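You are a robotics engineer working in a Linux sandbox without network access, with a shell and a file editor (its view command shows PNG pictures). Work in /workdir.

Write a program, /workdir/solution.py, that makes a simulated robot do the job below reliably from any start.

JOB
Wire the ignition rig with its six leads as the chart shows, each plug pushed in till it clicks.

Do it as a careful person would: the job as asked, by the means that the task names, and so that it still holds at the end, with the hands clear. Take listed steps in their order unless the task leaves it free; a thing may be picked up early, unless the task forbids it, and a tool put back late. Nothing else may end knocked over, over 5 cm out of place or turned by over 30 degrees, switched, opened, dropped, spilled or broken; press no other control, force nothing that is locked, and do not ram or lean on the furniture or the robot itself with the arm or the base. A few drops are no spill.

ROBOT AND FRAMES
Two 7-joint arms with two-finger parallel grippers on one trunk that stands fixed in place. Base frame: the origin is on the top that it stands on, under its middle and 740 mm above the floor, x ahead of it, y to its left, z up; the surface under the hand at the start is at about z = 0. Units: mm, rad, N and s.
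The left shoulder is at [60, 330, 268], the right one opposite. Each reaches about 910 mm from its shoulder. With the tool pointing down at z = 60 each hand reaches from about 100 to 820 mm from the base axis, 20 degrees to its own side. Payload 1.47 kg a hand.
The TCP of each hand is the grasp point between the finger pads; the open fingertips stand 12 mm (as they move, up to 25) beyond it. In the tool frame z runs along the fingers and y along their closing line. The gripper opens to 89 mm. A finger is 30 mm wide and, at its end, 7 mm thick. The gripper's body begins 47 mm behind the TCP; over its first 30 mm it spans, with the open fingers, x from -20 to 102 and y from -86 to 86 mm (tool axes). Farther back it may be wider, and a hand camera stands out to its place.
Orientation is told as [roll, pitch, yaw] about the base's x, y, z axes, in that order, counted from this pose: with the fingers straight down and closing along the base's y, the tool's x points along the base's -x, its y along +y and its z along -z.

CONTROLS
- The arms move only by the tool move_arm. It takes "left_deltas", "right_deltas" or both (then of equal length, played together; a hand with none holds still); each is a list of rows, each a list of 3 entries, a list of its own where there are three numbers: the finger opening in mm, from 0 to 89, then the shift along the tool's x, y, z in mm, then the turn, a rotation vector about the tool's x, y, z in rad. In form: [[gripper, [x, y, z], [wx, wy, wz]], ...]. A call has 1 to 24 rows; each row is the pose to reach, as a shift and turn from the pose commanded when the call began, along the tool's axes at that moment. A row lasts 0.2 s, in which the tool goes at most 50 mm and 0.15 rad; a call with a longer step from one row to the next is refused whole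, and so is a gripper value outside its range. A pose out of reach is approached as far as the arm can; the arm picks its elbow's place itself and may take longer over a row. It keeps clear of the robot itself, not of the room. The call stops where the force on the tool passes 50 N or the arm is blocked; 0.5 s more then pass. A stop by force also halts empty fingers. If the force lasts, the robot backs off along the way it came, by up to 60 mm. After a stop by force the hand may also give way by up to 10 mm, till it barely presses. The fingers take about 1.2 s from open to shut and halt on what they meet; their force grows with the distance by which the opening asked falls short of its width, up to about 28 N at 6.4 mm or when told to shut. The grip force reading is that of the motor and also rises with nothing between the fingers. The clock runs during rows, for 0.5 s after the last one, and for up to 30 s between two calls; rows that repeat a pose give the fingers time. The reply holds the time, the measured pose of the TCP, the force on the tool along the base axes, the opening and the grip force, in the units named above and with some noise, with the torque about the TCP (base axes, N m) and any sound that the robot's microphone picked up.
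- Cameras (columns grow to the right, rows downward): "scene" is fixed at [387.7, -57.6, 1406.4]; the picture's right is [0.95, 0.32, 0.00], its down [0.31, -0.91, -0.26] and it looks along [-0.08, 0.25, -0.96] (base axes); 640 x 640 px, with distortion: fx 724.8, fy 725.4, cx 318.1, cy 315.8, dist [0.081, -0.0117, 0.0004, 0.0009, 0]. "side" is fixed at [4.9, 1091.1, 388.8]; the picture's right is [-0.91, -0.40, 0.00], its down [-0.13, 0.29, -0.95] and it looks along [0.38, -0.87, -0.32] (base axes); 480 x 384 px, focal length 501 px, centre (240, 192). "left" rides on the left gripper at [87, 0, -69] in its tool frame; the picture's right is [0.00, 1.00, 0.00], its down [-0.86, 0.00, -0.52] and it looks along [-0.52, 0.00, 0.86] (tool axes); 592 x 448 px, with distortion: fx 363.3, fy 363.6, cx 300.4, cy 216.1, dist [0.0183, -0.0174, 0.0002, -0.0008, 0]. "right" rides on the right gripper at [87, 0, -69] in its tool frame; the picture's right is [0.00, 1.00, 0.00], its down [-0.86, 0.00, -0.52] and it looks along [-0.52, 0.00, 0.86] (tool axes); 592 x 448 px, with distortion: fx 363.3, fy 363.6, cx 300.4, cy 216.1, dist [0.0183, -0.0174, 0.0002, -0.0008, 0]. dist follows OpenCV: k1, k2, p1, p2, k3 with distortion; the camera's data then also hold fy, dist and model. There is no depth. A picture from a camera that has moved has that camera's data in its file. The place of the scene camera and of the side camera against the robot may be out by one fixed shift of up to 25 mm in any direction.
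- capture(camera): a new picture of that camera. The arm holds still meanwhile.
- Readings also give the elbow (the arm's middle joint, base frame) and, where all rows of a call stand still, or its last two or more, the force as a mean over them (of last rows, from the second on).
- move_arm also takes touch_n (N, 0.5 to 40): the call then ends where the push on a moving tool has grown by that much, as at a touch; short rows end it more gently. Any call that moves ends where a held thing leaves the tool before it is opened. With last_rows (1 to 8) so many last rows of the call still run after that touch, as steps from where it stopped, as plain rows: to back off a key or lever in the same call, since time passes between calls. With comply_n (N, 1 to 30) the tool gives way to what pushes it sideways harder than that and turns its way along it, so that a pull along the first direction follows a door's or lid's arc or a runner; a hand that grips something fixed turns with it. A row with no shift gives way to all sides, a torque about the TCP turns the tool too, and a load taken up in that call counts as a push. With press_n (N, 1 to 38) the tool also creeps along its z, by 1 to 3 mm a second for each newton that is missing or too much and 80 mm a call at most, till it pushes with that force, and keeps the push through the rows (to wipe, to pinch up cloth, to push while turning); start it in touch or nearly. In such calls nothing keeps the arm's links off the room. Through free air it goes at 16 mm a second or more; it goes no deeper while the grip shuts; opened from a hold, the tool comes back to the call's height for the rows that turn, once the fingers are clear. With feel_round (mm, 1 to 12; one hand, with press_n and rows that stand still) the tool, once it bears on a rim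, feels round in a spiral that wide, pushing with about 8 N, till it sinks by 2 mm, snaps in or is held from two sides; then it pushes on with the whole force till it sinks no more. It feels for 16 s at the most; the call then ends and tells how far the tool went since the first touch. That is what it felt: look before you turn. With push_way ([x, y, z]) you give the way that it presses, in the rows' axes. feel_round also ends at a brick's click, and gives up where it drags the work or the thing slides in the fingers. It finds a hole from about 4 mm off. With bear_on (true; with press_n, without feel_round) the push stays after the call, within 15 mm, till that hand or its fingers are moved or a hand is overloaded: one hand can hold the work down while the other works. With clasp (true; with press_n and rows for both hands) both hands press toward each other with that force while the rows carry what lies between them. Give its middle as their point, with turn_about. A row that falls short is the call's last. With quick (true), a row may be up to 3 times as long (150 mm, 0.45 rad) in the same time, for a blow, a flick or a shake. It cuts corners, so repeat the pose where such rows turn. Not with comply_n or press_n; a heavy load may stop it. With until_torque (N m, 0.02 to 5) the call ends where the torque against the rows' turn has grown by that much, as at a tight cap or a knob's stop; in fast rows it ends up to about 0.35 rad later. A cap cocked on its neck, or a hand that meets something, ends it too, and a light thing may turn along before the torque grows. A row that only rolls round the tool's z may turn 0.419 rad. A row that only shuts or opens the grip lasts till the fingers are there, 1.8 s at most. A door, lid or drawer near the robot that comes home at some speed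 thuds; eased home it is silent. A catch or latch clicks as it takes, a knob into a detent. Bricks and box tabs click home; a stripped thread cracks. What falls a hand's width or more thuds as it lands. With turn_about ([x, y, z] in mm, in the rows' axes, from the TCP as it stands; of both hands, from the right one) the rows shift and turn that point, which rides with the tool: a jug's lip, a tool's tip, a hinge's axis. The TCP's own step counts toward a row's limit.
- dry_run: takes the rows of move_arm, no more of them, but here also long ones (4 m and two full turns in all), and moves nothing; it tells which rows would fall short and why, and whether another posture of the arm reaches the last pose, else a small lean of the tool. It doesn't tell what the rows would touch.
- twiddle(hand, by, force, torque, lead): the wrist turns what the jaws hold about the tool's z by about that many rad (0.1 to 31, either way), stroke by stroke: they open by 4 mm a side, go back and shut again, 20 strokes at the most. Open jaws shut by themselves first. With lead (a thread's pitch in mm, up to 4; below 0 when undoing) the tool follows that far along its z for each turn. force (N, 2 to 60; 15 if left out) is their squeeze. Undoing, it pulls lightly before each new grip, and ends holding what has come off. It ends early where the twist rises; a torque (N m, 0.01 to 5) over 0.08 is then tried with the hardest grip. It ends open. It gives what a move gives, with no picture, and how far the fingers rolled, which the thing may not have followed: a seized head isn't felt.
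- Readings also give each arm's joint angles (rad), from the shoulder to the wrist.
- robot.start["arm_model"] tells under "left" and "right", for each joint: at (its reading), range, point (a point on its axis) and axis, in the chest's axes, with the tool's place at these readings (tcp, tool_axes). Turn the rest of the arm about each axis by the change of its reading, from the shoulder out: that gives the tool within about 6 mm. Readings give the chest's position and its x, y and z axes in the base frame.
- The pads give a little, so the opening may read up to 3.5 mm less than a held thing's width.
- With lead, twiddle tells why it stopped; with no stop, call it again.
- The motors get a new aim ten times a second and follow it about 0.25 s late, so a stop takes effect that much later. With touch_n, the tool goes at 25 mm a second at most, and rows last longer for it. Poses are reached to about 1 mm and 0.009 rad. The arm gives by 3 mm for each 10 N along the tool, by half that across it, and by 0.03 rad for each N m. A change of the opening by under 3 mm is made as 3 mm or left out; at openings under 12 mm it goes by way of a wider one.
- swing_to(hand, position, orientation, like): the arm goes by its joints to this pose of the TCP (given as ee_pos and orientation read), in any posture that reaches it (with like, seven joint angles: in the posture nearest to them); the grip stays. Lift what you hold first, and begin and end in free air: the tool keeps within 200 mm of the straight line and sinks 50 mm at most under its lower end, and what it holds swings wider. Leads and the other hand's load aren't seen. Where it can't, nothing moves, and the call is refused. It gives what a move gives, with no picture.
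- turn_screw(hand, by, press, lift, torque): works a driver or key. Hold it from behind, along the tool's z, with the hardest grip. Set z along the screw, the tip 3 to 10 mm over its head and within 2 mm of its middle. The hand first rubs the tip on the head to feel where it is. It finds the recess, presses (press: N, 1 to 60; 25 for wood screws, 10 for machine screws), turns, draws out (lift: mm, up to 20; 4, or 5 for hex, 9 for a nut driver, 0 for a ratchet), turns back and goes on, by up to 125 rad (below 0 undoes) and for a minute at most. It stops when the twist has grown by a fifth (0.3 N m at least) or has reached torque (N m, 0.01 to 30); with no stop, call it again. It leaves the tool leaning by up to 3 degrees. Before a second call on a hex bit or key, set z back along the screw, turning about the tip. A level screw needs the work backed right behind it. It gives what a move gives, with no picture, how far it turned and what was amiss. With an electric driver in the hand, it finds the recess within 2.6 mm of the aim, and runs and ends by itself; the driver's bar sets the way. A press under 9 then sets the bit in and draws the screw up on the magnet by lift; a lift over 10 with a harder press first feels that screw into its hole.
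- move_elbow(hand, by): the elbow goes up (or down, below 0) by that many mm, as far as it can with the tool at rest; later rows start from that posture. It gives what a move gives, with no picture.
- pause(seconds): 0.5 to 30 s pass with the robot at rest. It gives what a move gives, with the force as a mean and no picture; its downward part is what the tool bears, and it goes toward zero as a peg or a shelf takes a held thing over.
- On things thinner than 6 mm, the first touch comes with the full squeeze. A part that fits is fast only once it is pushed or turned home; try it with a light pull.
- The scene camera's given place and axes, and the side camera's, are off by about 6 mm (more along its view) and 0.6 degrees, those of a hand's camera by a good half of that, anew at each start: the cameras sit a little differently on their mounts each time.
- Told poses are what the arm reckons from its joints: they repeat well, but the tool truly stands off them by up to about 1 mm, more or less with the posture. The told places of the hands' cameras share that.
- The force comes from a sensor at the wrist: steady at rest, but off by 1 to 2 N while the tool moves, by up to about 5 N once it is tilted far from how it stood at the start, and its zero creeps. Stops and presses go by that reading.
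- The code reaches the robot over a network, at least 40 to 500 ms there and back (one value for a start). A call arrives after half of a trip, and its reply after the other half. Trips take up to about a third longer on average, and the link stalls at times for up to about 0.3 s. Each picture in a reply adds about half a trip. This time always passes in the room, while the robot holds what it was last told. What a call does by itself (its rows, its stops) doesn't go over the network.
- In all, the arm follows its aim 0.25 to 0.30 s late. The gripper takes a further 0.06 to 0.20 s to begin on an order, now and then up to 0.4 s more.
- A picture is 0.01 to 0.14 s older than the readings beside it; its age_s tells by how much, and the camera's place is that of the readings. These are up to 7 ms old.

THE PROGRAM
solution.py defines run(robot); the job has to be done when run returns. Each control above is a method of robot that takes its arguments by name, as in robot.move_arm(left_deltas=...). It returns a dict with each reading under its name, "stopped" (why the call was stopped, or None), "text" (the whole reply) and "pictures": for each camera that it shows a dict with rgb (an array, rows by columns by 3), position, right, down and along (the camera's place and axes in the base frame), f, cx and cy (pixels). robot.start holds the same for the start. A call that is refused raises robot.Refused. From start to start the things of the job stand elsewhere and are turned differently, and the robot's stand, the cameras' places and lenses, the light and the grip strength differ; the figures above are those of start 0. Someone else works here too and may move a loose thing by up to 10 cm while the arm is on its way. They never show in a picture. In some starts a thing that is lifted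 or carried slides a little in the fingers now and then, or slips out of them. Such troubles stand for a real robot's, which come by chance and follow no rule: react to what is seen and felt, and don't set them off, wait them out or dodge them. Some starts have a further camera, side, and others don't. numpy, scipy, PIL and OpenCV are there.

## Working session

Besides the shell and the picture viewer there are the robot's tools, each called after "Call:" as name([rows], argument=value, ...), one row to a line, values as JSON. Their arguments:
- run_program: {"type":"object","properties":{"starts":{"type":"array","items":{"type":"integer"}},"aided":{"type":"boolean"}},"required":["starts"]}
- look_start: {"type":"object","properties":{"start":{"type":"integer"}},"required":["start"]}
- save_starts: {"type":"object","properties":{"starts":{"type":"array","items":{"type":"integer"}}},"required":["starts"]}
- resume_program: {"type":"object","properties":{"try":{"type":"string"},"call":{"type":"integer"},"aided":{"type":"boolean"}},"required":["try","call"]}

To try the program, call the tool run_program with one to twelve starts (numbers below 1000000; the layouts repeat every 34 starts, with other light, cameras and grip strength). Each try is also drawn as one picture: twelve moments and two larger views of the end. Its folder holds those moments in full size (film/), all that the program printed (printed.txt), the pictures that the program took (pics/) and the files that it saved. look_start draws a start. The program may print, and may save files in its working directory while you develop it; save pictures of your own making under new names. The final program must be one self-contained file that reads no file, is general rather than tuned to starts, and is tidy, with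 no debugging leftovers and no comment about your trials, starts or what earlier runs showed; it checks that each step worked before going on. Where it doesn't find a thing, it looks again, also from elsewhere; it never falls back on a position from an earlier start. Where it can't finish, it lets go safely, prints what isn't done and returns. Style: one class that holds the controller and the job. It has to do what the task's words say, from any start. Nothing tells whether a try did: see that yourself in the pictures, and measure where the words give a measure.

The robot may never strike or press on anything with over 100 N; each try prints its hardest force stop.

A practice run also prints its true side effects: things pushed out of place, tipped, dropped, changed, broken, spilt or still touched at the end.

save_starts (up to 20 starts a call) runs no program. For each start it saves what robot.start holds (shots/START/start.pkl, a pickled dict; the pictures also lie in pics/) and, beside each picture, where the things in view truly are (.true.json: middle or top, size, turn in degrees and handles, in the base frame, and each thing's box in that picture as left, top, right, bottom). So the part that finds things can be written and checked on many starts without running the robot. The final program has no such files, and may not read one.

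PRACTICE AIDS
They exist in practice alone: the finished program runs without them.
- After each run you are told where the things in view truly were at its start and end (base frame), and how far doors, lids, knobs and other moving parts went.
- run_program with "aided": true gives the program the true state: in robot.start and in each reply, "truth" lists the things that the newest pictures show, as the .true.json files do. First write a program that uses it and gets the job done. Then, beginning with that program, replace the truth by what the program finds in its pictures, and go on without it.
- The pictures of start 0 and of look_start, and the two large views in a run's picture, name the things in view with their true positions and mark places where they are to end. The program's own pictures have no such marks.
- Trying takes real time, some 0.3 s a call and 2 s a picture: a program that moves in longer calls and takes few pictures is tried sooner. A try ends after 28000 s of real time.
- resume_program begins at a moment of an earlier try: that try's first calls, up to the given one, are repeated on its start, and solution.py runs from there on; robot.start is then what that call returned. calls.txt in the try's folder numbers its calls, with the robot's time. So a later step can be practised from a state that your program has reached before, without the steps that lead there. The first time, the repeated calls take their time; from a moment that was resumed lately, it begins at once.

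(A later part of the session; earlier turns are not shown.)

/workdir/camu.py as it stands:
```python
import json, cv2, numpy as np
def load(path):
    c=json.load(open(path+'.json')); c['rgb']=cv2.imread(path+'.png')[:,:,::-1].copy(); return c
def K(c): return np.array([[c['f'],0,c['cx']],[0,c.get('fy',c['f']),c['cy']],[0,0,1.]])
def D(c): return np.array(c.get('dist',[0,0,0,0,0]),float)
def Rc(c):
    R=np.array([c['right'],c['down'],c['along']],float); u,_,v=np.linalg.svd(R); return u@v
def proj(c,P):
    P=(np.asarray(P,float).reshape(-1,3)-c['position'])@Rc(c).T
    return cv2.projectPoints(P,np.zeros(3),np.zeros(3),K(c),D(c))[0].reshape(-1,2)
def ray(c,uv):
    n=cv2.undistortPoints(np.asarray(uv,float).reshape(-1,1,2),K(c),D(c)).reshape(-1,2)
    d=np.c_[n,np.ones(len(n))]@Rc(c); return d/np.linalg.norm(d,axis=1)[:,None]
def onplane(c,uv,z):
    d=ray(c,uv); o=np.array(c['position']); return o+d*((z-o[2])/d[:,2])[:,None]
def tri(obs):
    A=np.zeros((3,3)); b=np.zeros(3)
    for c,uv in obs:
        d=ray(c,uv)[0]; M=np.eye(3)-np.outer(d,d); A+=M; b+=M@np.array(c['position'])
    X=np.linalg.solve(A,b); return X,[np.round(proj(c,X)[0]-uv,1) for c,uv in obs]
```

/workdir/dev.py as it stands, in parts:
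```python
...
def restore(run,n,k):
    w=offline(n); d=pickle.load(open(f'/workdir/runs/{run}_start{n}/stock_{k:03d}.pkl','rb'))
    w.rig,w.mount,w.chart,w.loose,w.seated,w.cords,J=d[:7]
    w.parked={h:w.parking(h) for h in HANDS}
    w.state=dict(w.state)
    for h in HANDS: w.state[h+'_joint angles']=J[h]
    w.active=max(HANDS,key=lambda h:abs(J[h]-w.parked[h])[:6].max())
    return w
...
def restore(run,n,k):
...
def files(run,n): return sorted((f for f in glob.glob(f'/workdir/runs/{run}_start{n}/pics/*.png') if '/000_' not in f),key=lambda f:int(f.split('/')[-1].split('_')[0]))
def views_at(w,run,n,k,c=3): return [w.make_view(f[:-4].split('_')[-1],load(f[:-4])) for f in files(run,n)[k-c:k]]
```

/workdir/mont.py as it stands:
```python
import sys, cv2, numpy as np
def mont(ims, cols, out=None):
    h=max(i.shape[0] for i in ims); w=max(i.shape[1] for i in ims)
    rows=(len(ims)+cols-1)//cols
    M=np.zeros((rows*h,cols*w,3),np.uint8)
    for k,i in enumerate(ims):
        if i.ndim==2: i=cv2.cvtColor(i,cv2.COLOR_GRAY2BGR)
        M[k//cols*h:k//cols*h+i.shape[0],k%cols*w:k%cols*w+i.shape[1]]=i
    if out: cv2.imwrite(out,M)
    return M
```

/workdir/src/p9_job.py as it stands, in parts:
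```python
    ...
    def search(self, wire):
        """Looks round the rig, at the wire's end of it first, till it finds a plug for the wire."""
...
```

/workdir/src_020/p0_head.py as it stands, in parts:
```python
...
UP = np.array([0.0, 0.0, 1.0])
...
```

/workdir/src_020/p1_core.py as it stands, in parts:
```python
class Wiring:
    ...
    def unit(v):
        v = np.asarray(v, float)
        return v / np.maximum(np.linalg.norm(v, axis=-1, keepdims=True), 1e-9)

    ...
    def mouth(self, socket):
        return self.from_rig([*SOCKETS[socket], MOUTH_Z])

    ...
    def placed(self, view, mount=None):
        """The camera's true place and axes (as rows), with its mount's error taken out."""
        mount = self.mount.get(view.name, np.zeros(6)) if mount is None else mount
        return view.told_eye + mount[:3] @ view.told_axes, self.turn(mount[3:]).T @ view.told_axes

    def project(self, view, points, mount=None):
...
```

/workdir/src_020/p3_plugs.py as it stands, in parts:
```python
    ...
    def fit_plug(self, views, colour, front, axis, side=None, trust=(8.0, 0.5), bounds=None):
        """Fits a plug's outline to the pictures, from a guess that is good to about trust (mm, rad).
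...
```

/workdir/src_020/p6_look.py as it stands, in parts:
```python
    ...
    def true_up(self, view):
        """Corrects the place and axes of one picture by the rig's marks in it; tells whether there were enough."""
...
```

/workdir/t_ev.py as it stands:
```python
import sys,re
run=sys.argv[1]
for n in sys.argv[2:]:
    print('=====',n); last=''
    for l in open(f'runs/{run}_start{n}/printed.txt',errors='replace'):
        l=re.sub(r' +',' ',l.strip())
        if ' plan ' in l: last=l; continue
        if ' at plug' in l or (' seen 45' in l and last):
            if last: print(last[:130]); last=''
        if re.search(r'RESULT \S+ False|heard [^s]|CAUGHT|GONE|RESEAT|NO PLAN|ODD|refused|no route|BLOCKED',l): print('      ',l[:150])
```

View /workdir/v/shot1.png

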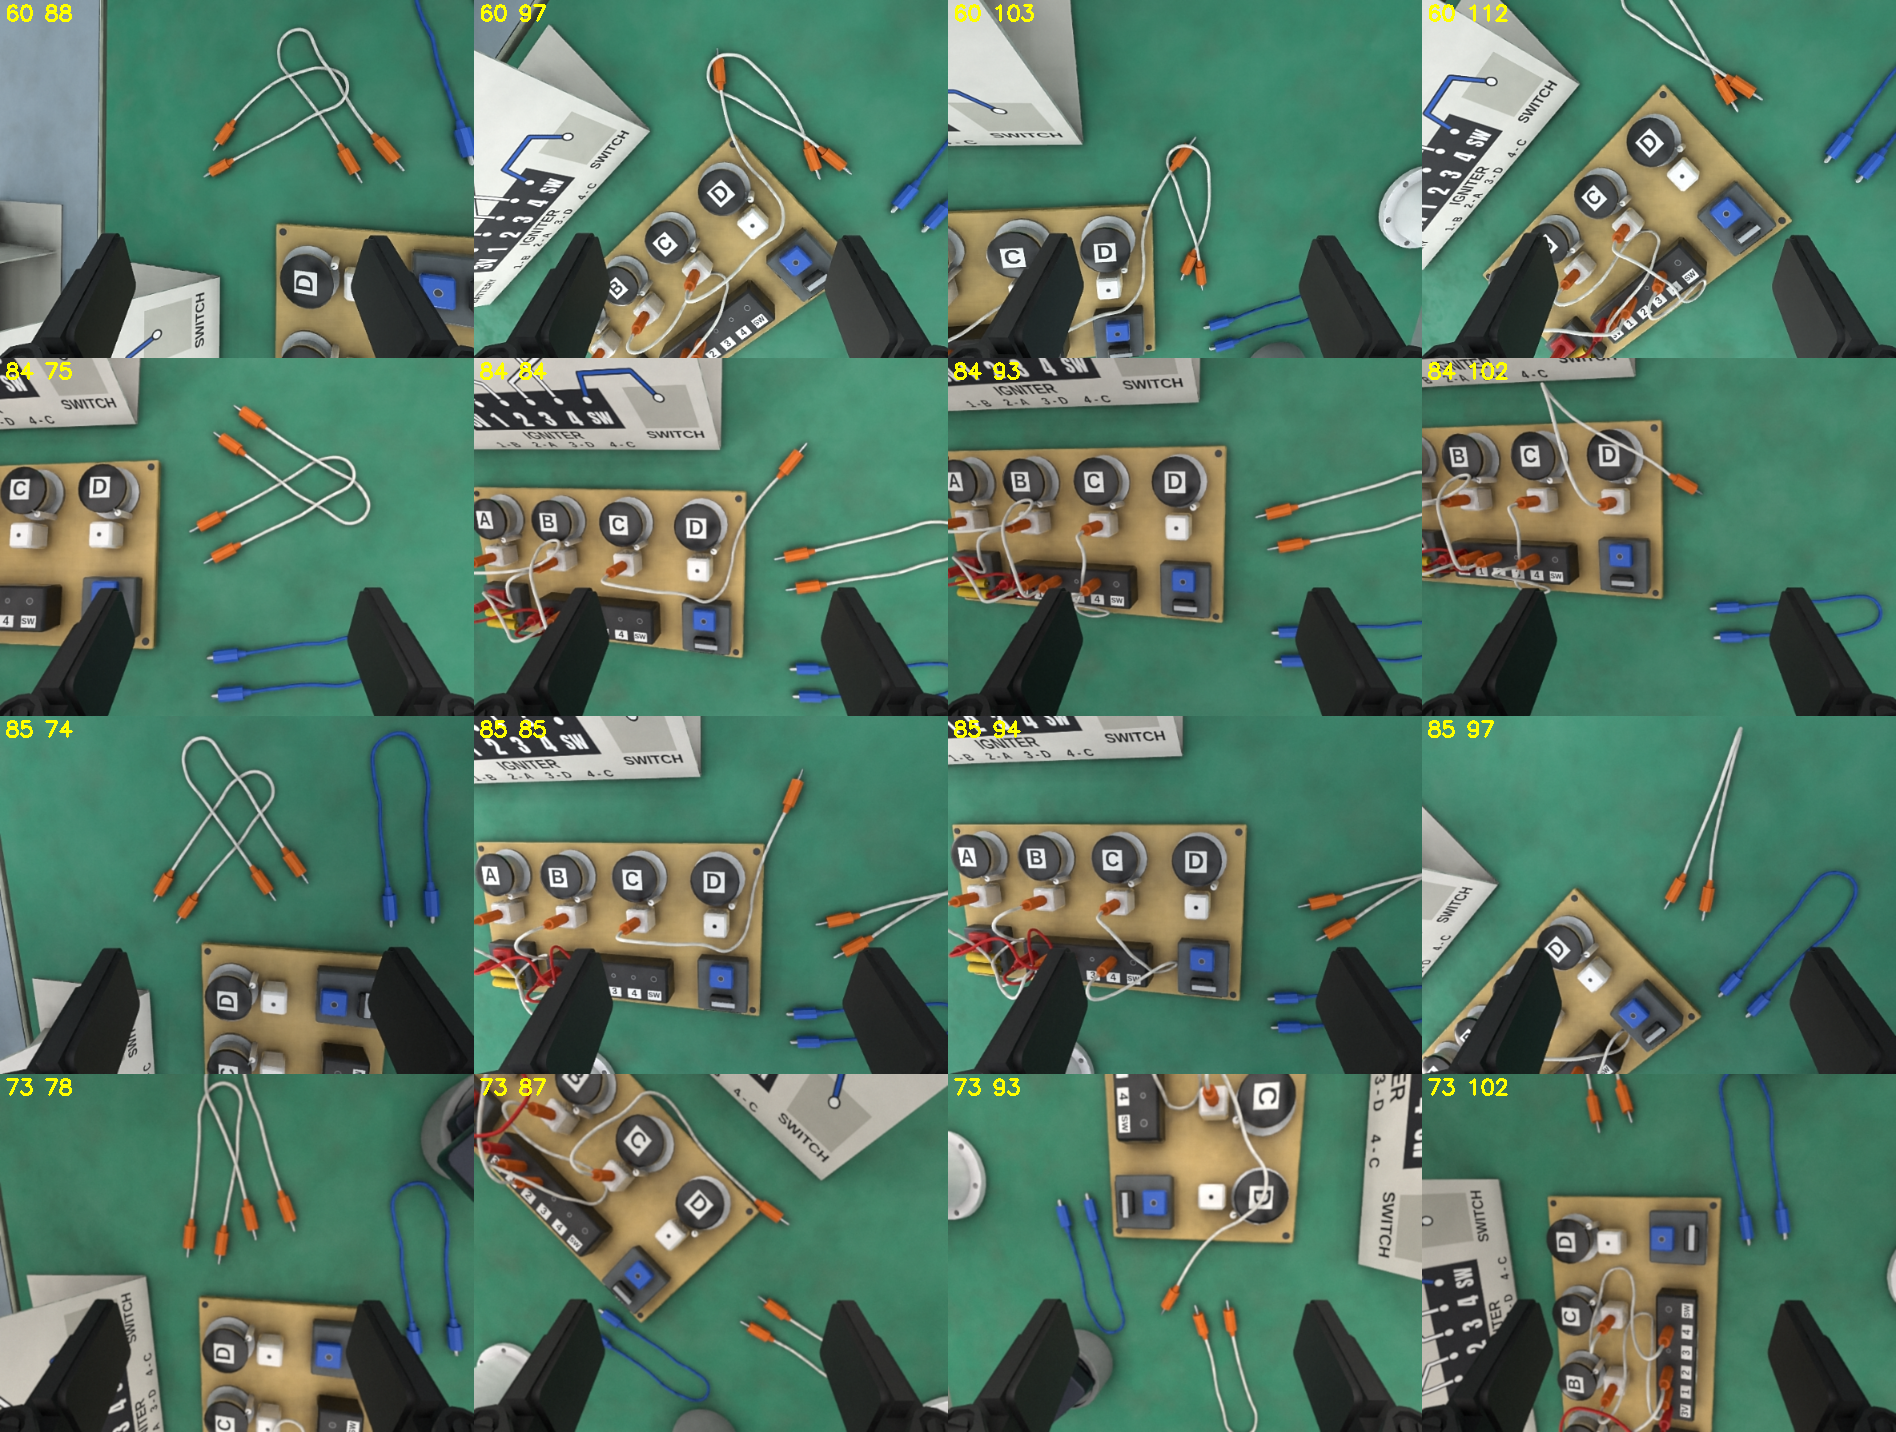

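View /workdir/v/shot.png

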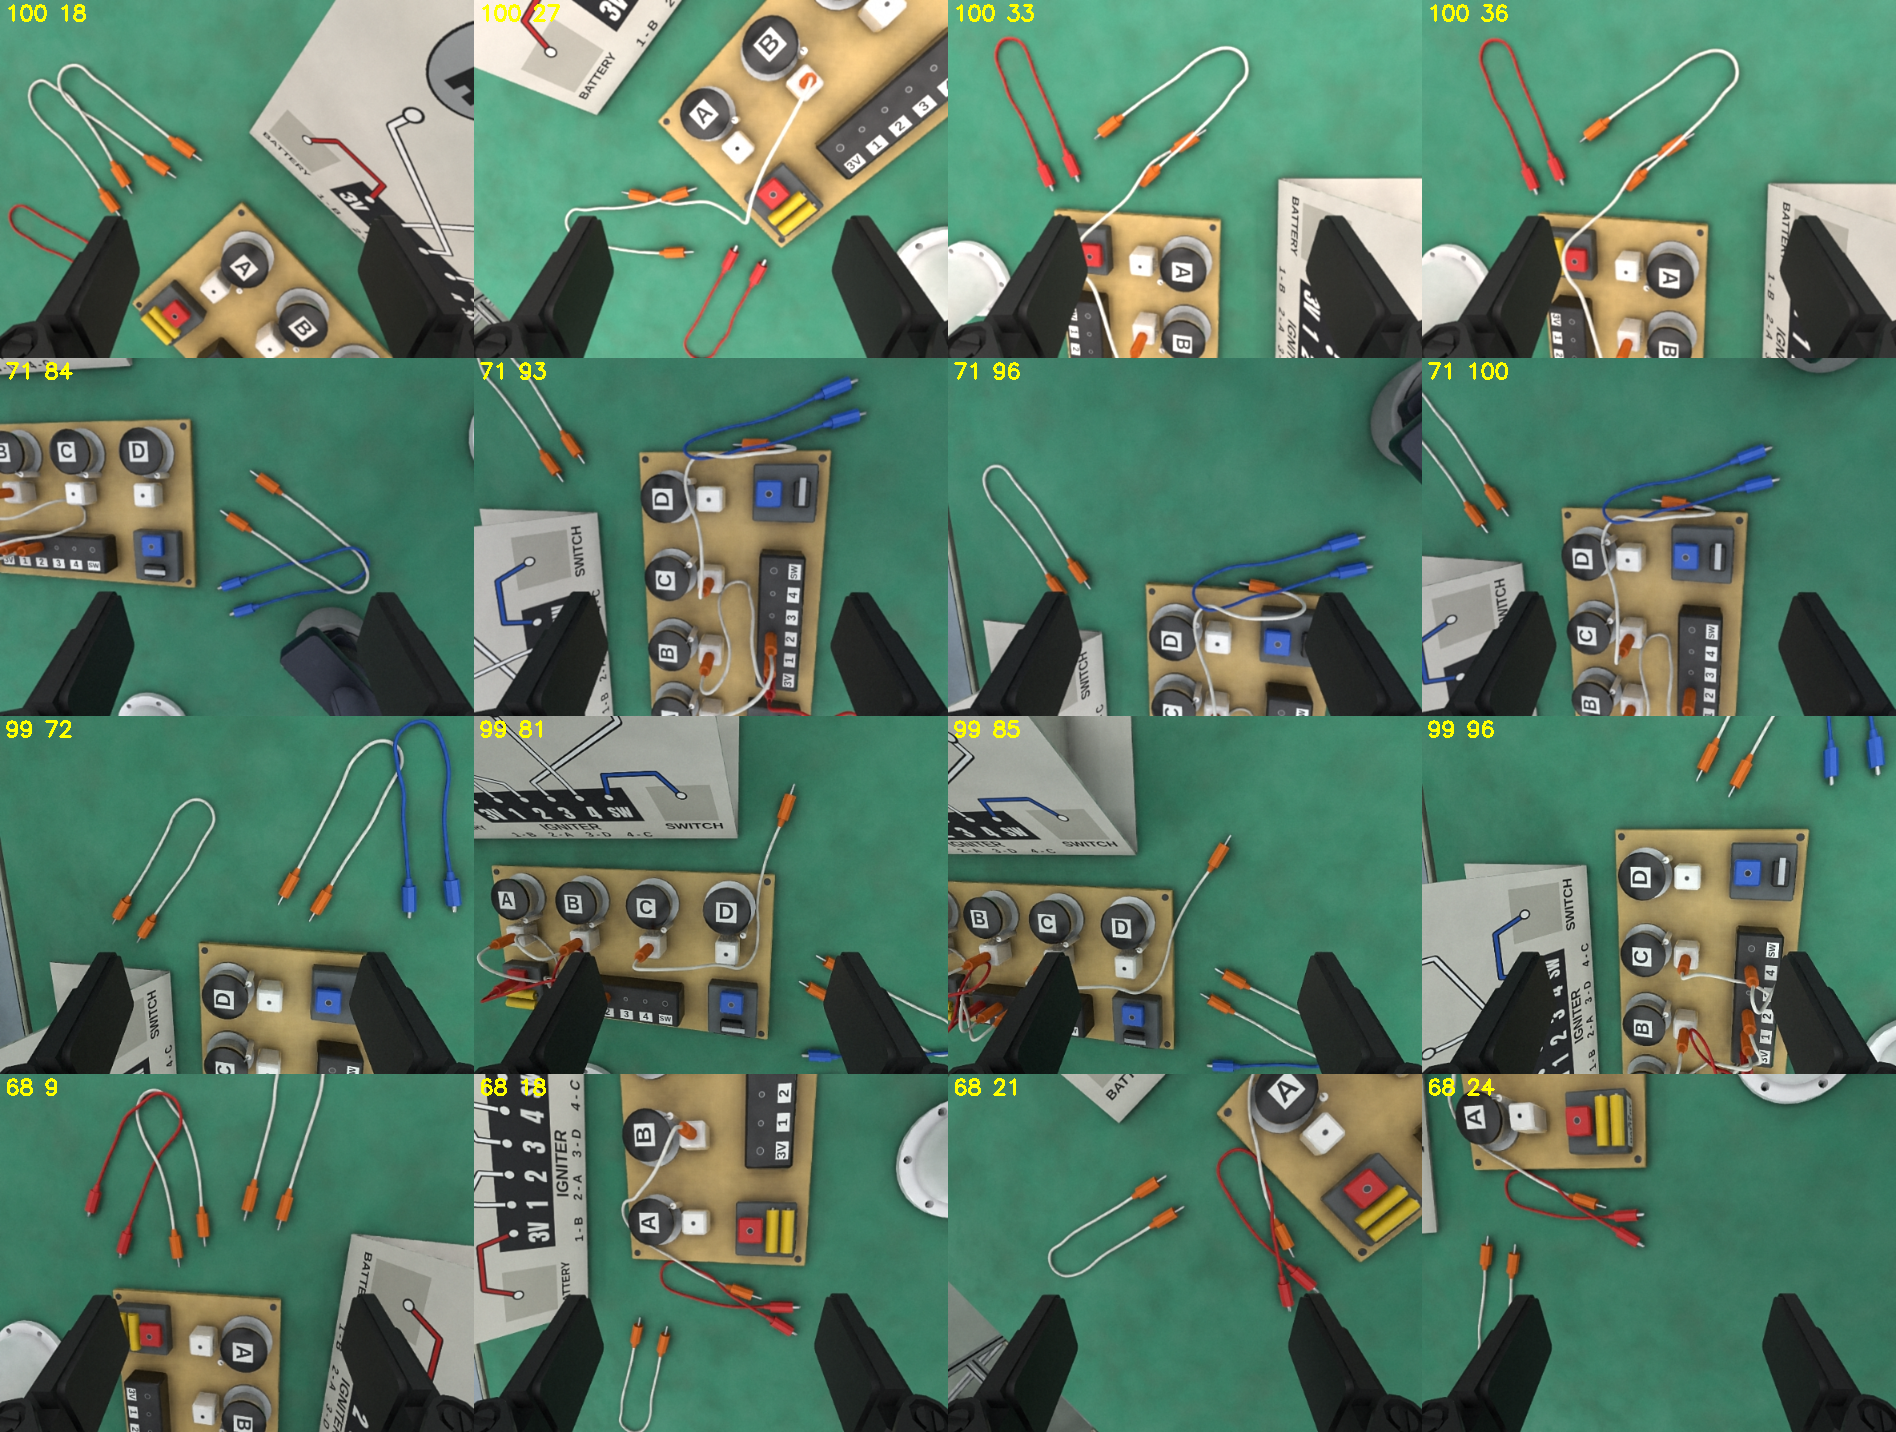

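```bash
cd /workdir; cat > t_gone.py <<'E'
import glob,re
for d in sorted(glob.glob('runs/01[579]_start*')+glob.glob('runs/021_start*')):
    L=[re.sub(r' +',' ',l.strip()) for l in open(d+'/printed.txt',errors='replace')]
    look='';pop='';plan=''
    for i,l in enumerate(L):
        if ' look ' in l: look=l
        if ' plan ' in l: plan=l
        if 'heard' in l and 'pop' in l and not re.search(r' 4[01]\.\] to',plan): pop=l.split()[0]
        if ' GONE ' in l or 'RESEAT' in l:
            s=l.split()[2]
            later=next((x for x in L[i:] if ' plan ' in x),'')
            print(d[5:],'|',(L[i-1] if 'GONE' in l else l)[:60],'|',re.sub(r'cost.*','',look.split('look')[1]),'| pop',pop,'|',later[:52])
E
python t_gone.py
```

```text
017_start66 | 785.5 seated A [0. 0. 0.] 0.00 3 2 |  left [-116. 26. 30.]  | pop 763.9 | 813.0 plan left red [-79. 256. 7.] to battery slant 
019_start70 | 304.2 seated 1 [0. 0. 0.] 0.00 3 3 |  left [-61. 167. 20.]  | pop 293.8 | 444.9 plan left orange [19. 50. 41.] to B slant 35 l
019_start73 | 1599.2 seated switch [0. 0. 0.] 0.00 3 0 |  left [-25. 90. 55.]  | pop 1511.6 | 1599.2 plan left blue [ 17. -176. 17.] to switch sla
019_start85 | 1335.3 RESEAT 4 2.2335190796162863 |  left [-25. -90. 55.]  | pop  | 1335.3 plan left orange [-57. -42. 43.] to 4 slant 3
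019_start85 | 1483.1 RESEAT battery 2.673098464262118 |  left [-25. -90. 55.]  | pop 1356.8 | 1483.1 plan left red [-48. 158. 44.] to battery slan
019_start85 | 1623.0 RESEAT battery 2.014665106115636 |  left [-25. -90. 55.]  | pop 1506.3 | 1623.0 plan left red [-48. 158. 43.] to battery slan
019_start85 | 1762.3 RESEAT battery 1.7730986264302757 |  left [-25. -90. 55.]  | pop 1646.2 | 
019_start96 | 1499.0 RESEAT A 1.7437411107917242 |  left [-25. -90. 55.]  | pop  | 1499.0 plan left orange [ 19. 150. 43.] to A slant 3
021_start74 | 1345.9 RESEAT 1 2.7640506168541634 |  right [-25. -90. 55.]  | pop 578.8 | 1349.8 plan right orange [-57. 42. 44.] to 1 slant 3
021_start84 | 1267.3 seated 1 [ 5.48 0.51 -1.68] 0.13 3 0 |  right [-25. 90. 55.]  | pop  | 1350.7 plan right orange [-57. 42. 40.] to 1 slant 3
021_start84 | 1491.3 seated 1 [1.71 0.67 0.93] 0.19 3 0 |  right [-25. -90. 55.]  | pop  | 1624.6 plan right orange [19. 50. 41.] to B slant 35
021_start84 | 2922.2 seated 2 [ 0.05 -0.51 0.27] 0.18 3 0 |  right [-25. 90. 55.]  | pop  | 
021_start84 | 2922.2 seated 4 [-0.89 1.68 0.49] 0.20 3 0 |  right [-25. 90. 55.]  | pop  | 
021_start86 | 1383.8 seated 1 [ 0.73 3.45 -2.34] 0.18 3 0 |  left [-25. -90. 55.]  | pop  | 1433.5 plan left orange [19. 50. 41.] to B slant 35 
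021_start99 | 1277.6 seated 1 [-0.04 -0.68 -1.14] 0.20 3 0 |  left [-25. 90. 55.]  | pop  | 1365.3 plan left orange [-57. 42. 42.] to 1 slant 35
021_start99 | 1507.4 seated SW [-0.97 -1.45 1.27] 0.14 3 0 |  left [-25. 90. 55.]  | pop 1389.6 | 1594.8 plan left blue [-57. -70. 42.] to SW slant 35
021_start99 | 1733.0 seated 2 [ 1.01 -2.6 0.3 ] 0.19 3 0 |  left [-25. -90. 55.]  | pop 1620.9 | 1792.0 plan left orange [-56. 9. 26.] to [ 71. 412. 
```

```bash
cd /workdir; awk '($1>=555 && $1<=600) || ($1>=1345 && $1<=1385)' runs/021_start74/printed.txt | sed 's/  */ /g' | grep -v -E ' (swing|refined|cord|rise|seated) ' | cut -c1-150 | head -60; python t_ev.py 021 69 71 74 76 77 79 86 88 95 99 | grep -B1 -E '^   ' | cut -c1-150
```

```text
 566.3 in hand [-0.71 0.02 -0.47] 0.54 [-0.74 -1.54 -0.47] [-1. 0.] 0.56 13.2 pic 74
 566.3 socket [ 0.27 -0.24 0.16] 7
 570.1 stop: ['stopped in row 10 (right hand): the forc'] [ 0.1 1.1 -2.4] [-0.21 0.04 5.14] [ 1.31 0.28 -0.05 2.24 -0.49 1.3 -0.42]
 570.1 probe (0, 0) depth 2.8 [1. 0.05 0.13]
 570.1 press 0.9 [ 0.1 0.1 -1. ] [55. 5.] [0. 0.]
 570.9 press 0.9 [-1.7 0.6 2.8] [94. -5.] [0. 0.]
 571.8 press 0.7 [-2.2 0.5 5.3] [ 31. -23.] [0. 0.]
 572.6 press -0.2 [-2.6 -0.7 8.9] [ 57. -18.] [0. 0.]
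 572.6 press 6.1 [-2.6 -0.7 8.9] [ 57. -18.] [0. 0.]
 573.5 press 5.6 [-1.4 -0.6 10.9] [96. -0.] [0. 0.]
 574.4 press 4.9 [-1.8 -1. 13.4] [ 36. -23.] [0. 0.]
 575.2 press 3.7 [-1.2 -0.8 12.9] [ 47. -13.] [0. 0.]
 576.1 heard snap
 576.1 press 2.0 [-1.5 -0.5 14.2] [ 4. -53.] [0. 0.]
 577.0 AGAIN True
 578.8 heard pop
 578.8 RAKE [array([-3., 18., 2.]), array([ 11., -59., 2.])] 1
 589.7 in hand [-0.89 -0.05 -0.44] 0.57 [-0.83 -1.3 -0.45] [1. 0.] 0.56 12.8 pic 76
 589.7 socket [ 0.27 -0.28 0.11] 9
 593.4 stop: ['stopped in row 10 (right hand): the forc'] [-0.1 1. -1.7] [ 0.43 -0.88 5.07] [ 1.26 0.28 -0.01 2.24 -0.5 1.3 -0.41]
 593.4 probe (0, 0) depth 3.0 [ 0.2 0.26 -0.11]
 593.4 press 0.7 [-0.2 0.2 -0.2] [ -2. -10.] [0. 0.]
 594.3 press 0.7 [-0.7 -0.6 3.2] [21. -1.] [0. 0.]
 595.1 press 0.5 [-1.1 -1.5 5.9] [ 65. -14.] [0. 0.]
 596.0 press -0.3 [-1.8 -2.7 9.2] [ 74. -53.] [0. 0.]
 596.0 press 6.0 [-1.8 -2.7 9.2] [ 74. -53.] [0. 0.]
 596.9 press 5.6 [-1.7 -3.3 10.9] [95. 16.] [0. 0.]
 597.7 press 5.4 [-1.2 -1.6 12.6] [51. 2.] [0. 0.]
 598.6 press 2.8 [-2.4 0.1 9.9] [105. -20.] [0. 0.]
 599.5 heard snap
 599.5 press 1.2 [-1.2 -0.7 9.5] [ 18. -75.] [0. 0.]
1345.9 LIFTED set() {'B': array([ nan, 0.57, 0.43, 0.41]), '1': array([ nan, 2.76, nan]), 'A': array([0.68, 0.1 , nan, 0.69]), '2': array([nan, nan, n
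1345.9 RESEAT 1 2.7640506168541634
1349.8 plan right orange [-57. 42. 44.] to 1 slant 35 lean 0 twist 0 back 22 height 110 cost 1.3 (hold 0.8)
1358.3 seen 45 [-0.07 -0.78 -0.05] [-3.31 1.1 ] support 0.73 2 pic 177
1360.4 seen 14 [ 0.37 -0.15 -0.21] [ 2.01 -0.03] support 0.71 3 pic 178
1363.3 at plug [0.18 0.3 0.5 ] [ 1.8 1.4 -0.9]
1364.8 width 14.1 28.3
1366.5 heard pop
1370.5 in hand [-0.14 0.27 0.57] 0.68 [-0.29 1.85 0.61] [ 1. -0.] 0.71 14.1 pic 179
1370.5 lane [-4. 5.] [ 40. -45.]
1374.5 in hand [-0.44 0.06 0.46] 0.71 [-0.61 0.28 0.52] [-1. 0.] 0.71 14.1 pic 180
1381.0 in hand [-0. 0.21 0.74] 0.59 [-0.14 2.21 0.82] [2. 0.] 0.59 14.1 pic 181
1381.0 socket [ 0.23 -0.21 0.13] 5
1384.5 stop: ['stopped in row 9 (right hand): the force'] [-0.2 -0.2 -1.7] [ 0.44 -0.22 11.68] [ 0.53 0.28 0.08 2.12 -0.12 1.34 -0.11]
1384.5 probe (0, 0) depth 1.3 [-1.1 0.14 -0.28]
1384.5 press 2.4 [-0.1 0.3 1.1] [-69. 10.] [0. 0.]
494.8 plan left red [-48. 158. 41.] to battery slant 35 lean 0 twist 0 back 22 height 110 cost 0.7 (hold 0.0)
       523.1 heard pop
--
868.1 plan left orange [ -9. -252. 7.] to 4 slant 35 lean 0 twist 0 back 22 height 110 cost 0.1 (hold 0.0)
       1012.8 heard pop
--
1131.2 plan left orange [ 207. -261. 7.] to 3 slant 35 lean 0 twist 10 back 22 height 126 cost 4.4 (hold 0.8)
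       1374.4 RESULT 3 False 13.2
--
1473.8 plan left orange [ 125. -375. 7.] to 3 slant 35 lean 0 twist 70 back 22 height 126 cost 4.8 (hold 0.5)
       1552.3 heard pop
--
1698.1 plan left blue [-201. -230. 7.] to SW slant 45 lean -0 twist 50 back 24 height 135 cost 1.7 (hold 1.0)
       1747.0 heard pop
--
340.0 plan left red [-75. 244. 7.] to battery slant 35 lean 0 twist 140 back 22 height 110 cost 1.3 (hold 0.5)
       362.5 heard thud
       362.5 ODD STOP ['stopped in row 9 (left hand): the held thing left the tool; the commanded pose is now the measured one'] [-0.2 1.1 0.2] [ 37.5
       362.5 RESULT battery False 0.0
--
571.3 plan left orange [ -2. -280. 7.] to C slant 55 lean 0 twist -40 back 28 height 110 cost 2.7 (hold 1.3)
       595.6 heard thud
       595.6 ODD STOP ['stopped in row 11 (left hand): the held thing left the tool; the commanded pose is now the measured one'] [-0.6 -0.2 -0.3] [-1
       595.6 RESULT C False 0.0
       616.1 no route left [ 1.39 -0.67 -0.3 2.54 -0.17 0.87 0.44] [ 0.79 0.47 1.01 2.14 -1.15 1.52 2.58]
--
980.0 plan left orange [ 241. -174. 7.] to D slant 45 lean -0 twist -100 back 24 height 110 cost 2.0 (hold 0.8)
       1109.9 heard pop
--
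253.2 plan right orange [ 85. 280. 7.] to A slant -65 lean 0 twist -190 back 30 height 110 cost 4.1 (hold 1.8)
       293.4 ODD STOP ['right hand out of reach, approached as far as the arm can: row 6 (row 6: the arm would meet the other arm; short by 7.0 mm and
       293.4 LANE BLOCKED
--
500.8 plan right red [135. 342. 7.] to battery slant 45 lean -0 twist 80 back 24 height 110 cost 1.1 (hold 0.8)
       553.8 heard pop
       578.8 heard pop
--
1041.6 plan right orange [-109. -352. 7.] to 3 slant 35 lean -0 twist 140 back 22 height 110 cost 1.8 (hold 0.5)
       1110.2 CAUGHT 0 0 0 [ 406.8 -182.9 132.3]
       1113.7 CAUGHT -40 0 0 [ 404.5 -184.8 134.5]
       1117.6 CAUGHT 0 40 0 [ 410. -180.6 128.2]
       1122.5 CAUGHT 0 -40 0 [ 428.6 -214.4 135.4]
       1129.2 CAUGHT 0 0 1.2 [ 385.4 -162.3 147.5]
--
1220.8 plan right blue [-110. -277. 7.] to SW slant 55 lean -0 twist 0 back 28 height 110 cost 2.9 (hold 2.9)
       1345.9 RESEAT 1 2.7640506168541634
1349.8 plan right orange [-57. 42. 44.] to 1 slant 35 lean 0 twist 0 back 22 height 110 cost 1.3 (hold 0.8)
       1366.5 heard pop
--
478.5 plan left red [-147. 273. 7.] to battery slant 35 lean 0 twist 70 back 22 height 141 cost 3.9 (hold 0.5)
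       575.1 heard pop
614.0 plan left red [-201. 263. 7.] to 3V slant 45 lean 0 twist -90 back 24 height 141 cost 5.7 (hold 1.0)
       716.4 heard pop
       749.9 RESULT 3V False 13.2
782.9 plan left red [-189. 261. 7.] to [-96. 412. 9.] slant 90 lean -0 twist -47 back 33 height 50 cost 6.7 (hold 0.4)
       808.1 ODD STOP ["left hand out of reach, approached as far as the arm can: row 1 (row 1: the arm would meet the robot's body; short by 4.0 mm a
       809.1 ODD STOP ["left hand out of reach, approached as far as the arm can: row 2 (row 2: the arm would meet the robot's body; short by 5.0 mm a
829.5 plan left red [-189. 261. 7.] to 3V slant 45 lean 0 twist -50 back 24 height 126 cost 6.9 (hold 0.9)
       992.0 RESULT 3V False 13.2
       1041.6 swing refused: it found no way there; nothing moved
       1045.0 swing refused: it found no way there; nothing moved
--
940.2 plan left orange [ 196. -244. 7.] to [ 189. -191. 9.] slant -90 lean -0 twist 4 back 33 height 50 cost 3.2 (hold 0.5)
       1005.4 no route left [ 1.77 -0.5 -0.75 2.41 -0.36 0.76 0.48] [ 1.29 0.45 -0.1 1.82 -0.67 1.05 2.06]
       1005.4 no route left [ 1.77 -0.5 -0.75 2.41 -0.36 0.76 0.48] [ 1.22 0.45 -0.01 1.82 -0.7 1.07 -1.06]
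--
1083.0 plan right orange [ -26. -331. 7.] to 3 slant 35 lean -0 twist -60 back 22 height 136 cost 4.0 (hold 1.3)
       1227.9 no route right [ 0.86 -0.15 -0.03 2.09 0.38 1.33 -2.46] [ 1.01 -0.19 0.19 2.56 0.05 0.77 0.14]
       1232.2 no route left [-0.89 -0.95 -0.02 2.15 -0.02 1.95 -1.46] [ 1.19 0.19 0.29 2.14 -0.41 1.36 2.7 ]
--
1417.3 plan left blue [ -34. -384. 7.] to SW slant 35 lean 0 twist 20 back 22 height 125 cost 2.5 (hold 0.5)
       1494.9 heard pop
--
736.4 plan right orange [ -40. -242. 7.] to C slant 45 lean 0 twist 0 back 24 height 110 cost 1.2 (hold 0.8)
       843.5 CAUGHT 0 0 0 [ 426.8 -149. 137.3]
       847.7 CAUGHT -40 0 0 [ 426.9 -150. 141. ]
--
1280.2 plan right orange [ -92. -353. 7.] to 3 slant 35 lean 0 twist -40 back 22 height 122 cost 2.4 (hold 0.6)
       1319.8 ODD STOP ["right hand out of reach, approached as far as the arm can: row 2 (row 2: the arm would meet the robot's body; short by 9.0 mm
       1319.8 LANE BLOCKED
--
781.2 plan right orange [ -10. -264. 7.] to 4 slant 35 lean 0 twist 0 back 22 height 110 cost 0.4 (hold 0.0)
       821.6 ODD STOP ['stopped in row 4 (right hand): the held thing left the tool; the commanded pose is now the measured one'] [-0.2 0. 0.5] [ 29.3
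       821.6 RESULT 4 False 0.0
--
1071.6 plan right orange [ 146. -359. 7.] to 3 slant 35 lean -0 twist 70 back 22 height 170 cost 2.8 (hold 0.5)
       1171.4 no route right [ 1.38 -0.15 -0.28 2.15 -0.41 0.89 0.49] [ 0.32 -0.52 0.56 2.93 1.53 0.88 -2.18]
       1171.4 no route right [ 1.38 -0.15 -0.28 2.15 -0.41 0.89 0.49] [ 1.09 -0.45 -0.18 2.94 1.37 0.54 -2.13]
       1171.4 no route right [ 1.38 -0.15 -0.28 2.15 -0.41 0.89 0.49] [ 0.88 -0.44 0.16 2.89 1.17 0.54 -1.81]
       1171.4 no route right [ 1.38 -0.15 -0.28 2.15 -0.41 0.89 0.49] [ 1.36 -0.47 -0.63 2.97 1.47 0.57 -2.42]
       1171.4 no route right [ 1.38 -0.15 -0.28 2.15 -0.41 0.89 0.49] [ 0.22 -0.43 0.5 2.97 1.64 1.03 -2.43]
--
1244.9 plan left blue [-186. -191. 7.] to SW slant 45 lean 0 twist 0 back 24 height 170 cost 1.3 (hold 0.4)
       1383.8 GONE 1
1433.5 plan left orange [19. 50. 41.] to B slant 35 lean 0 twist 0 back 22 height 110 cost 2.7 (hold 0.1)
       1465.4 heard pop
       1496.3 ODD STOP [] [-1. 0.3 -1. ] [ 3.36 4.15 -1.6 ] [-0.39 -0.04 0.1 2.54 0.52 1.1 0.55]
1536.7 plan left orange [19. 50. 41.] to B slant 35 lean 0 twist 0 back 22 height 110 cost 4.2 (hold 0.2)
       1574.8 heard pop
1662.3 plan left orange [19. 50. 41.] to B slant 35 lean 0 twist 0 back 22 height 110 cost 5.3 (hold 0.2)
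       1698.6 heard pop
1773.3 plan left orange [-57. 42. 42.] to 1 slant 35 lean -2 twist 10 back 22 height 122 cost 3.5 (hold 2.5)
       1798.1 heard pop
--
1157.0 plan left blue [-184. -267. 7.] to SW slant 45 lean 0 twist 40 back 24 height 110 cost 1.0 (hold 0.8)
       1277.6 GONE 1
1365.3 plan left orange [-57. 42. 42.] to 1 slant 35 lean -1 twist 0 back 22 height 110 cost 1.1 (hold 0.7)
       1389.6 heard pop
       1402.5 LANE BLOCKED
       1507.4 GONE SW
1594.8 plan left blue [-57. -70. 42.] to SW slant 35 lean -1 twist 0 back 22 height 115 cost 0.6 (hold 0.3)
       1620.9 heard pop
       1733.0 GONE 2
--
1852.3 plan left orange [-57. 14. 41.] to 2 slant 35 lean 1 twist 0 back 22 height 115 cost 2.9 (hold 1.7)
       1876.6 heard pop
```

```bash
cd /workdir; cat > t_hist.py <<'E'
from dev import *
run,n,sock,colour=sys.argv[1],int(sys.argv[2]),sys.argv[3],sys.argv[4]
st=sorted(int(f[-7:-4]) for f in glob.glob(f'runs/{run}_start{n}/stock_*.pkl'))
w=restore(run,n,st[-1]); w.note=lambda *a:None
fs=files(run,n)
for k in range(int(sys.argv[5]),min(int(sys.argv[6]),len(fs))):
    v=views_at(w,run,n,k,1)[0]; m=w.mouth(sock)
    eye=w.placed(v)[0]; d=np.linalg.norm(eye-m); px=w.project(v,m+14*UP)
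    if w.unit(eye-m)[2]>0.85 or not (20<px[0]<570 and 20<px[1]<430) or (m-eye)@w.placed(v)[1][2]<0: continue
    ok=w.true_up(v)
    fits=[w.fit_plug([v],colour,m+h*UP,-UP,trust=(4,0.02),bounds=lambda f,a:3*(f-m)[:2]) for h in (0,3,7,12)]
    f=max(fits,key=lambda f:f.support-0.01*abs(f.front-m)[2])
    print(k,'d %.0f el %.2f'%(d,w.unit(eye-m)[2]),ok,f.front-m,'%.2f'%f.support)
E
python t_hist.py 021 74 1 orange 20 178; grep -n -B14 -A1 "RESULT 1 " runs/021_start74/printed.txt | head -20 | sed 's/  */ /g' | cut -c1-120
```

```text
22 d 168 el 0.64 True [0. 0. 0.] 0.00
23 d 194 el 0.50 True [0. 0. 0.] 0.00
24 d 142 el 0.42 True [ 0.02 -0.02  7.01] 0.17
26 d 388 el 0.84 True [-0.24 -0.07  1.48] 0.75
34 d 407 el 0.27 True [0.09 0.04 2.24] 0.79
35 d 387 el 0.15 False [-0.12 -0.07  2.35] 0.79
37 d 264 el 0.77 True [-0.24 -0.12  1.52] 0.68
38 d 299 el 0.68 True [-0.25 -0.13  1.8 ] 0.64
39 d 229 el 0.68 True [-0.26 -0.12  1.71] 0.65
42 d 449 el 0.73 True [-0.21 -0.05  2.43] 0.75
47 d 427 el 0.72 True [-0.11 -0.1   2.18] 0.82
48 d 394 el 0.78 True [0.04 0.17 1.3 ] 0.89
50 d 365 el 0.84 True [-0.29 -0.02  1.14] 0.64
55 d 175 el 0.61 True [-0.18  0.34  2.3 ] 0.77
56 d 130 el 0.74 True [-0.04  0.37  2.81] 0.66
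57 d 150 el 0.40 True [-0.18  0.25  2.17] 0.80
59 d 403 el 0.82 True [-0.17  0.06  1.29] 0.66
60 d 403 el 0.81 True [-0.17 -0.04  1.64] 0.66
70 d 259 el 0.33 True [0.05 0.01 2.17] 0.45
71 d 308 el 0.23 True [0.15 0.11 2.04] 0.35
72 d 246 el 0.14 False [0.05 0.02 3.1 ] 0.46
73 d 246 el 0.07 False [-0.01 -0.01  2.37] 0.43
74 d 245 el 0.13 False [-0.   -0.01  3.45] 0.41
75 d 245 el 0.07 False [0.34 0.2  2.39] 0.41
76 d 246 el 0.14 True [0.53 0.31 5.33] 0.37
78 d 411 el 0.79 True [0.03 0.01 1.6 ] 0.54
84 d 411 el 0.79 True [-0.13 -0.08  2.23] 0.68
85 d 400 el 0.81 True [0.03 0.02 0.46] 0.56
89 d 181 el 0.48 True [0.27 0.18 2.2 ] 0.50
90 d 207 el 0.34 False [-0.04 -0.03  1.11] 0.46
91 d 162 el 0.20 False [-0.02 -0.01 -0.04] 0.06
93 d 401 el 0.82 True [0.11 0.06 3.97] 0.38
94 d 391 el 0.84 True [ 0.02  0.03 -0.29] 0.46
105 d 438 el 0.75 True [0.08 0.05 3.94] 0.60
110 d 211 el 0.30 True [-0.02  0.01  2.74] 0.48
111 d 264 el 0.20 True [-0.07 -0.01  2.72] 0.51
112 d 201 el 0.08 True [0.07 0.02 2.55] 0.49
114 d 409 el 0.80 True [-0.   -0.    0.19] 0.64
115 d 426 el 0.77 True [0.09 0.06 4.06] 0.61
129 d 480 el 0.68 True [0.02 0.05 2.27] 0.45
134 d 181 el 0.59 True [-0.12  0.29  2.5 ] 0.75
135 d 134 el 0.72 False [-0.03 -0.09  3.5 ] 0.67
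136 d 158 el 0.38 True [-0.09  0.12  2.34] 0.75
137 d 409 el 0.81 True [-0.01  0.03  2.6 ] 0.54
138 d 440 el 0.75 True [-0.03 -0.06  1.5 ] 0.57
147 d 458 el 0.71 True [0.02 0.03 0.63] 0.40
152 d 222 el 0.30 True [0.12 0.07 2.57] 0.57
153 d 259 el 0.19 True [0.05 0.02 2.58] 0.39
154 d 213 el 0.06 False [-0.29 -0.05  3.14] 0.50
156 d 431 el 0.76 True [-0.07 -0.01  2.36] 0.54
157 d 418 el 0.78 True [ 0.01 -0.02  0.45] 0.38
167 d 379 el 0.84 True [ 0.04 -0.08  3.18] 0.79
168 d 299 el 0.78 True [-0.17  0.01  3.13] 0.79
169 d 376 el 0.63 True [-0.09 -0.04  2.32] 0.54
171 d 349 el 0.67 True [ 0.01 -0.    2.55] 0.43
172 d 315 el 0.74 True [ 0.   -0.01  4.22] 0.30
173 d 398 el 0.80 True [0.02 0.09 2.43] 0.46
174 d 377 el 0.62 True [0.13 0.16 1.42] 0.40
175 d 407 el 0.58 True [0.04 0.07 3.91] 0.48
176 d 205 el 0.67 False [-0.05  0.    2.97] 0.71
177 d 163 el 0.52 False [-0.11  0.04  2.86] 0.76
68- 160.3 press 10.2 [-0.7 -0.3 2.8] [-18. 22.] [-0.2 -0. ]
69- 161.7 press 9.3 [-0.3 -1. 3. ] [60. 22.] [-0.6 0.4]
70- 163.2 press 8.7 [-2.8 -0.4 6.2] [ -5. -11.] [0.6 0.9]
71- 164.6 press 8.7 [-3.8 -0.4 8.4] [-17. -60.] [0.5 0.7]
72- 166.1 press 8.1 [-2.3 -1.2 11.4] [-4. 11.] [ 0.2 -0.5]
73- 167.6 press 7.3 [-3. -1. 14.4] [-22. -2.] [ 0.1 -0.3]
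74- 169.0 press 6.1 [-3.1 -1.4 15. ] [-76. 7.] [-0.4 -0.4]
75- 170.5 press 5.9 [-0.1 -0.8 13.3] [-22. 12.] [-1.9 -0.2]
76- 171.9 press 4.3 [-1.9 -0.1 13.8] [-38. -48.] [-2.3 0. ]
77- 173.4 press 4.0 [-2.2 -0.9 14.9] [ 18. -50.] [-3.1 -0.9]
78- 174.9 press 3.8 [-0.2 -1.5 16.8] [-59. 31.] [-2.7 -1.9]
79- 176.3 press 3.6 [-2.4 -2. 20. ] [118. -25.] [-3.9 -1.3]
80- 177.8 heard snap
81- 177.8 press 2.9 [-0.6 -1. 18.3] [-8. 7.] [-2.2 -1.8]
82: 178.7 RESULT 1 True 13.2
83- 189.2 look right [-11. 179. 21.] cost 0.3
--
722-1385.4 press 2.4 [-0.6 0. 3.5] [-61. 12.] [0. 0.]
723-1386.2 press 2.4 [-2. -0.9 8.9] [-22. -12.] [0. 0.]
724-1387.1 press 2.4 [-1.7 -0.9 11.6] [ -5. -24.] [0. 0.]
```

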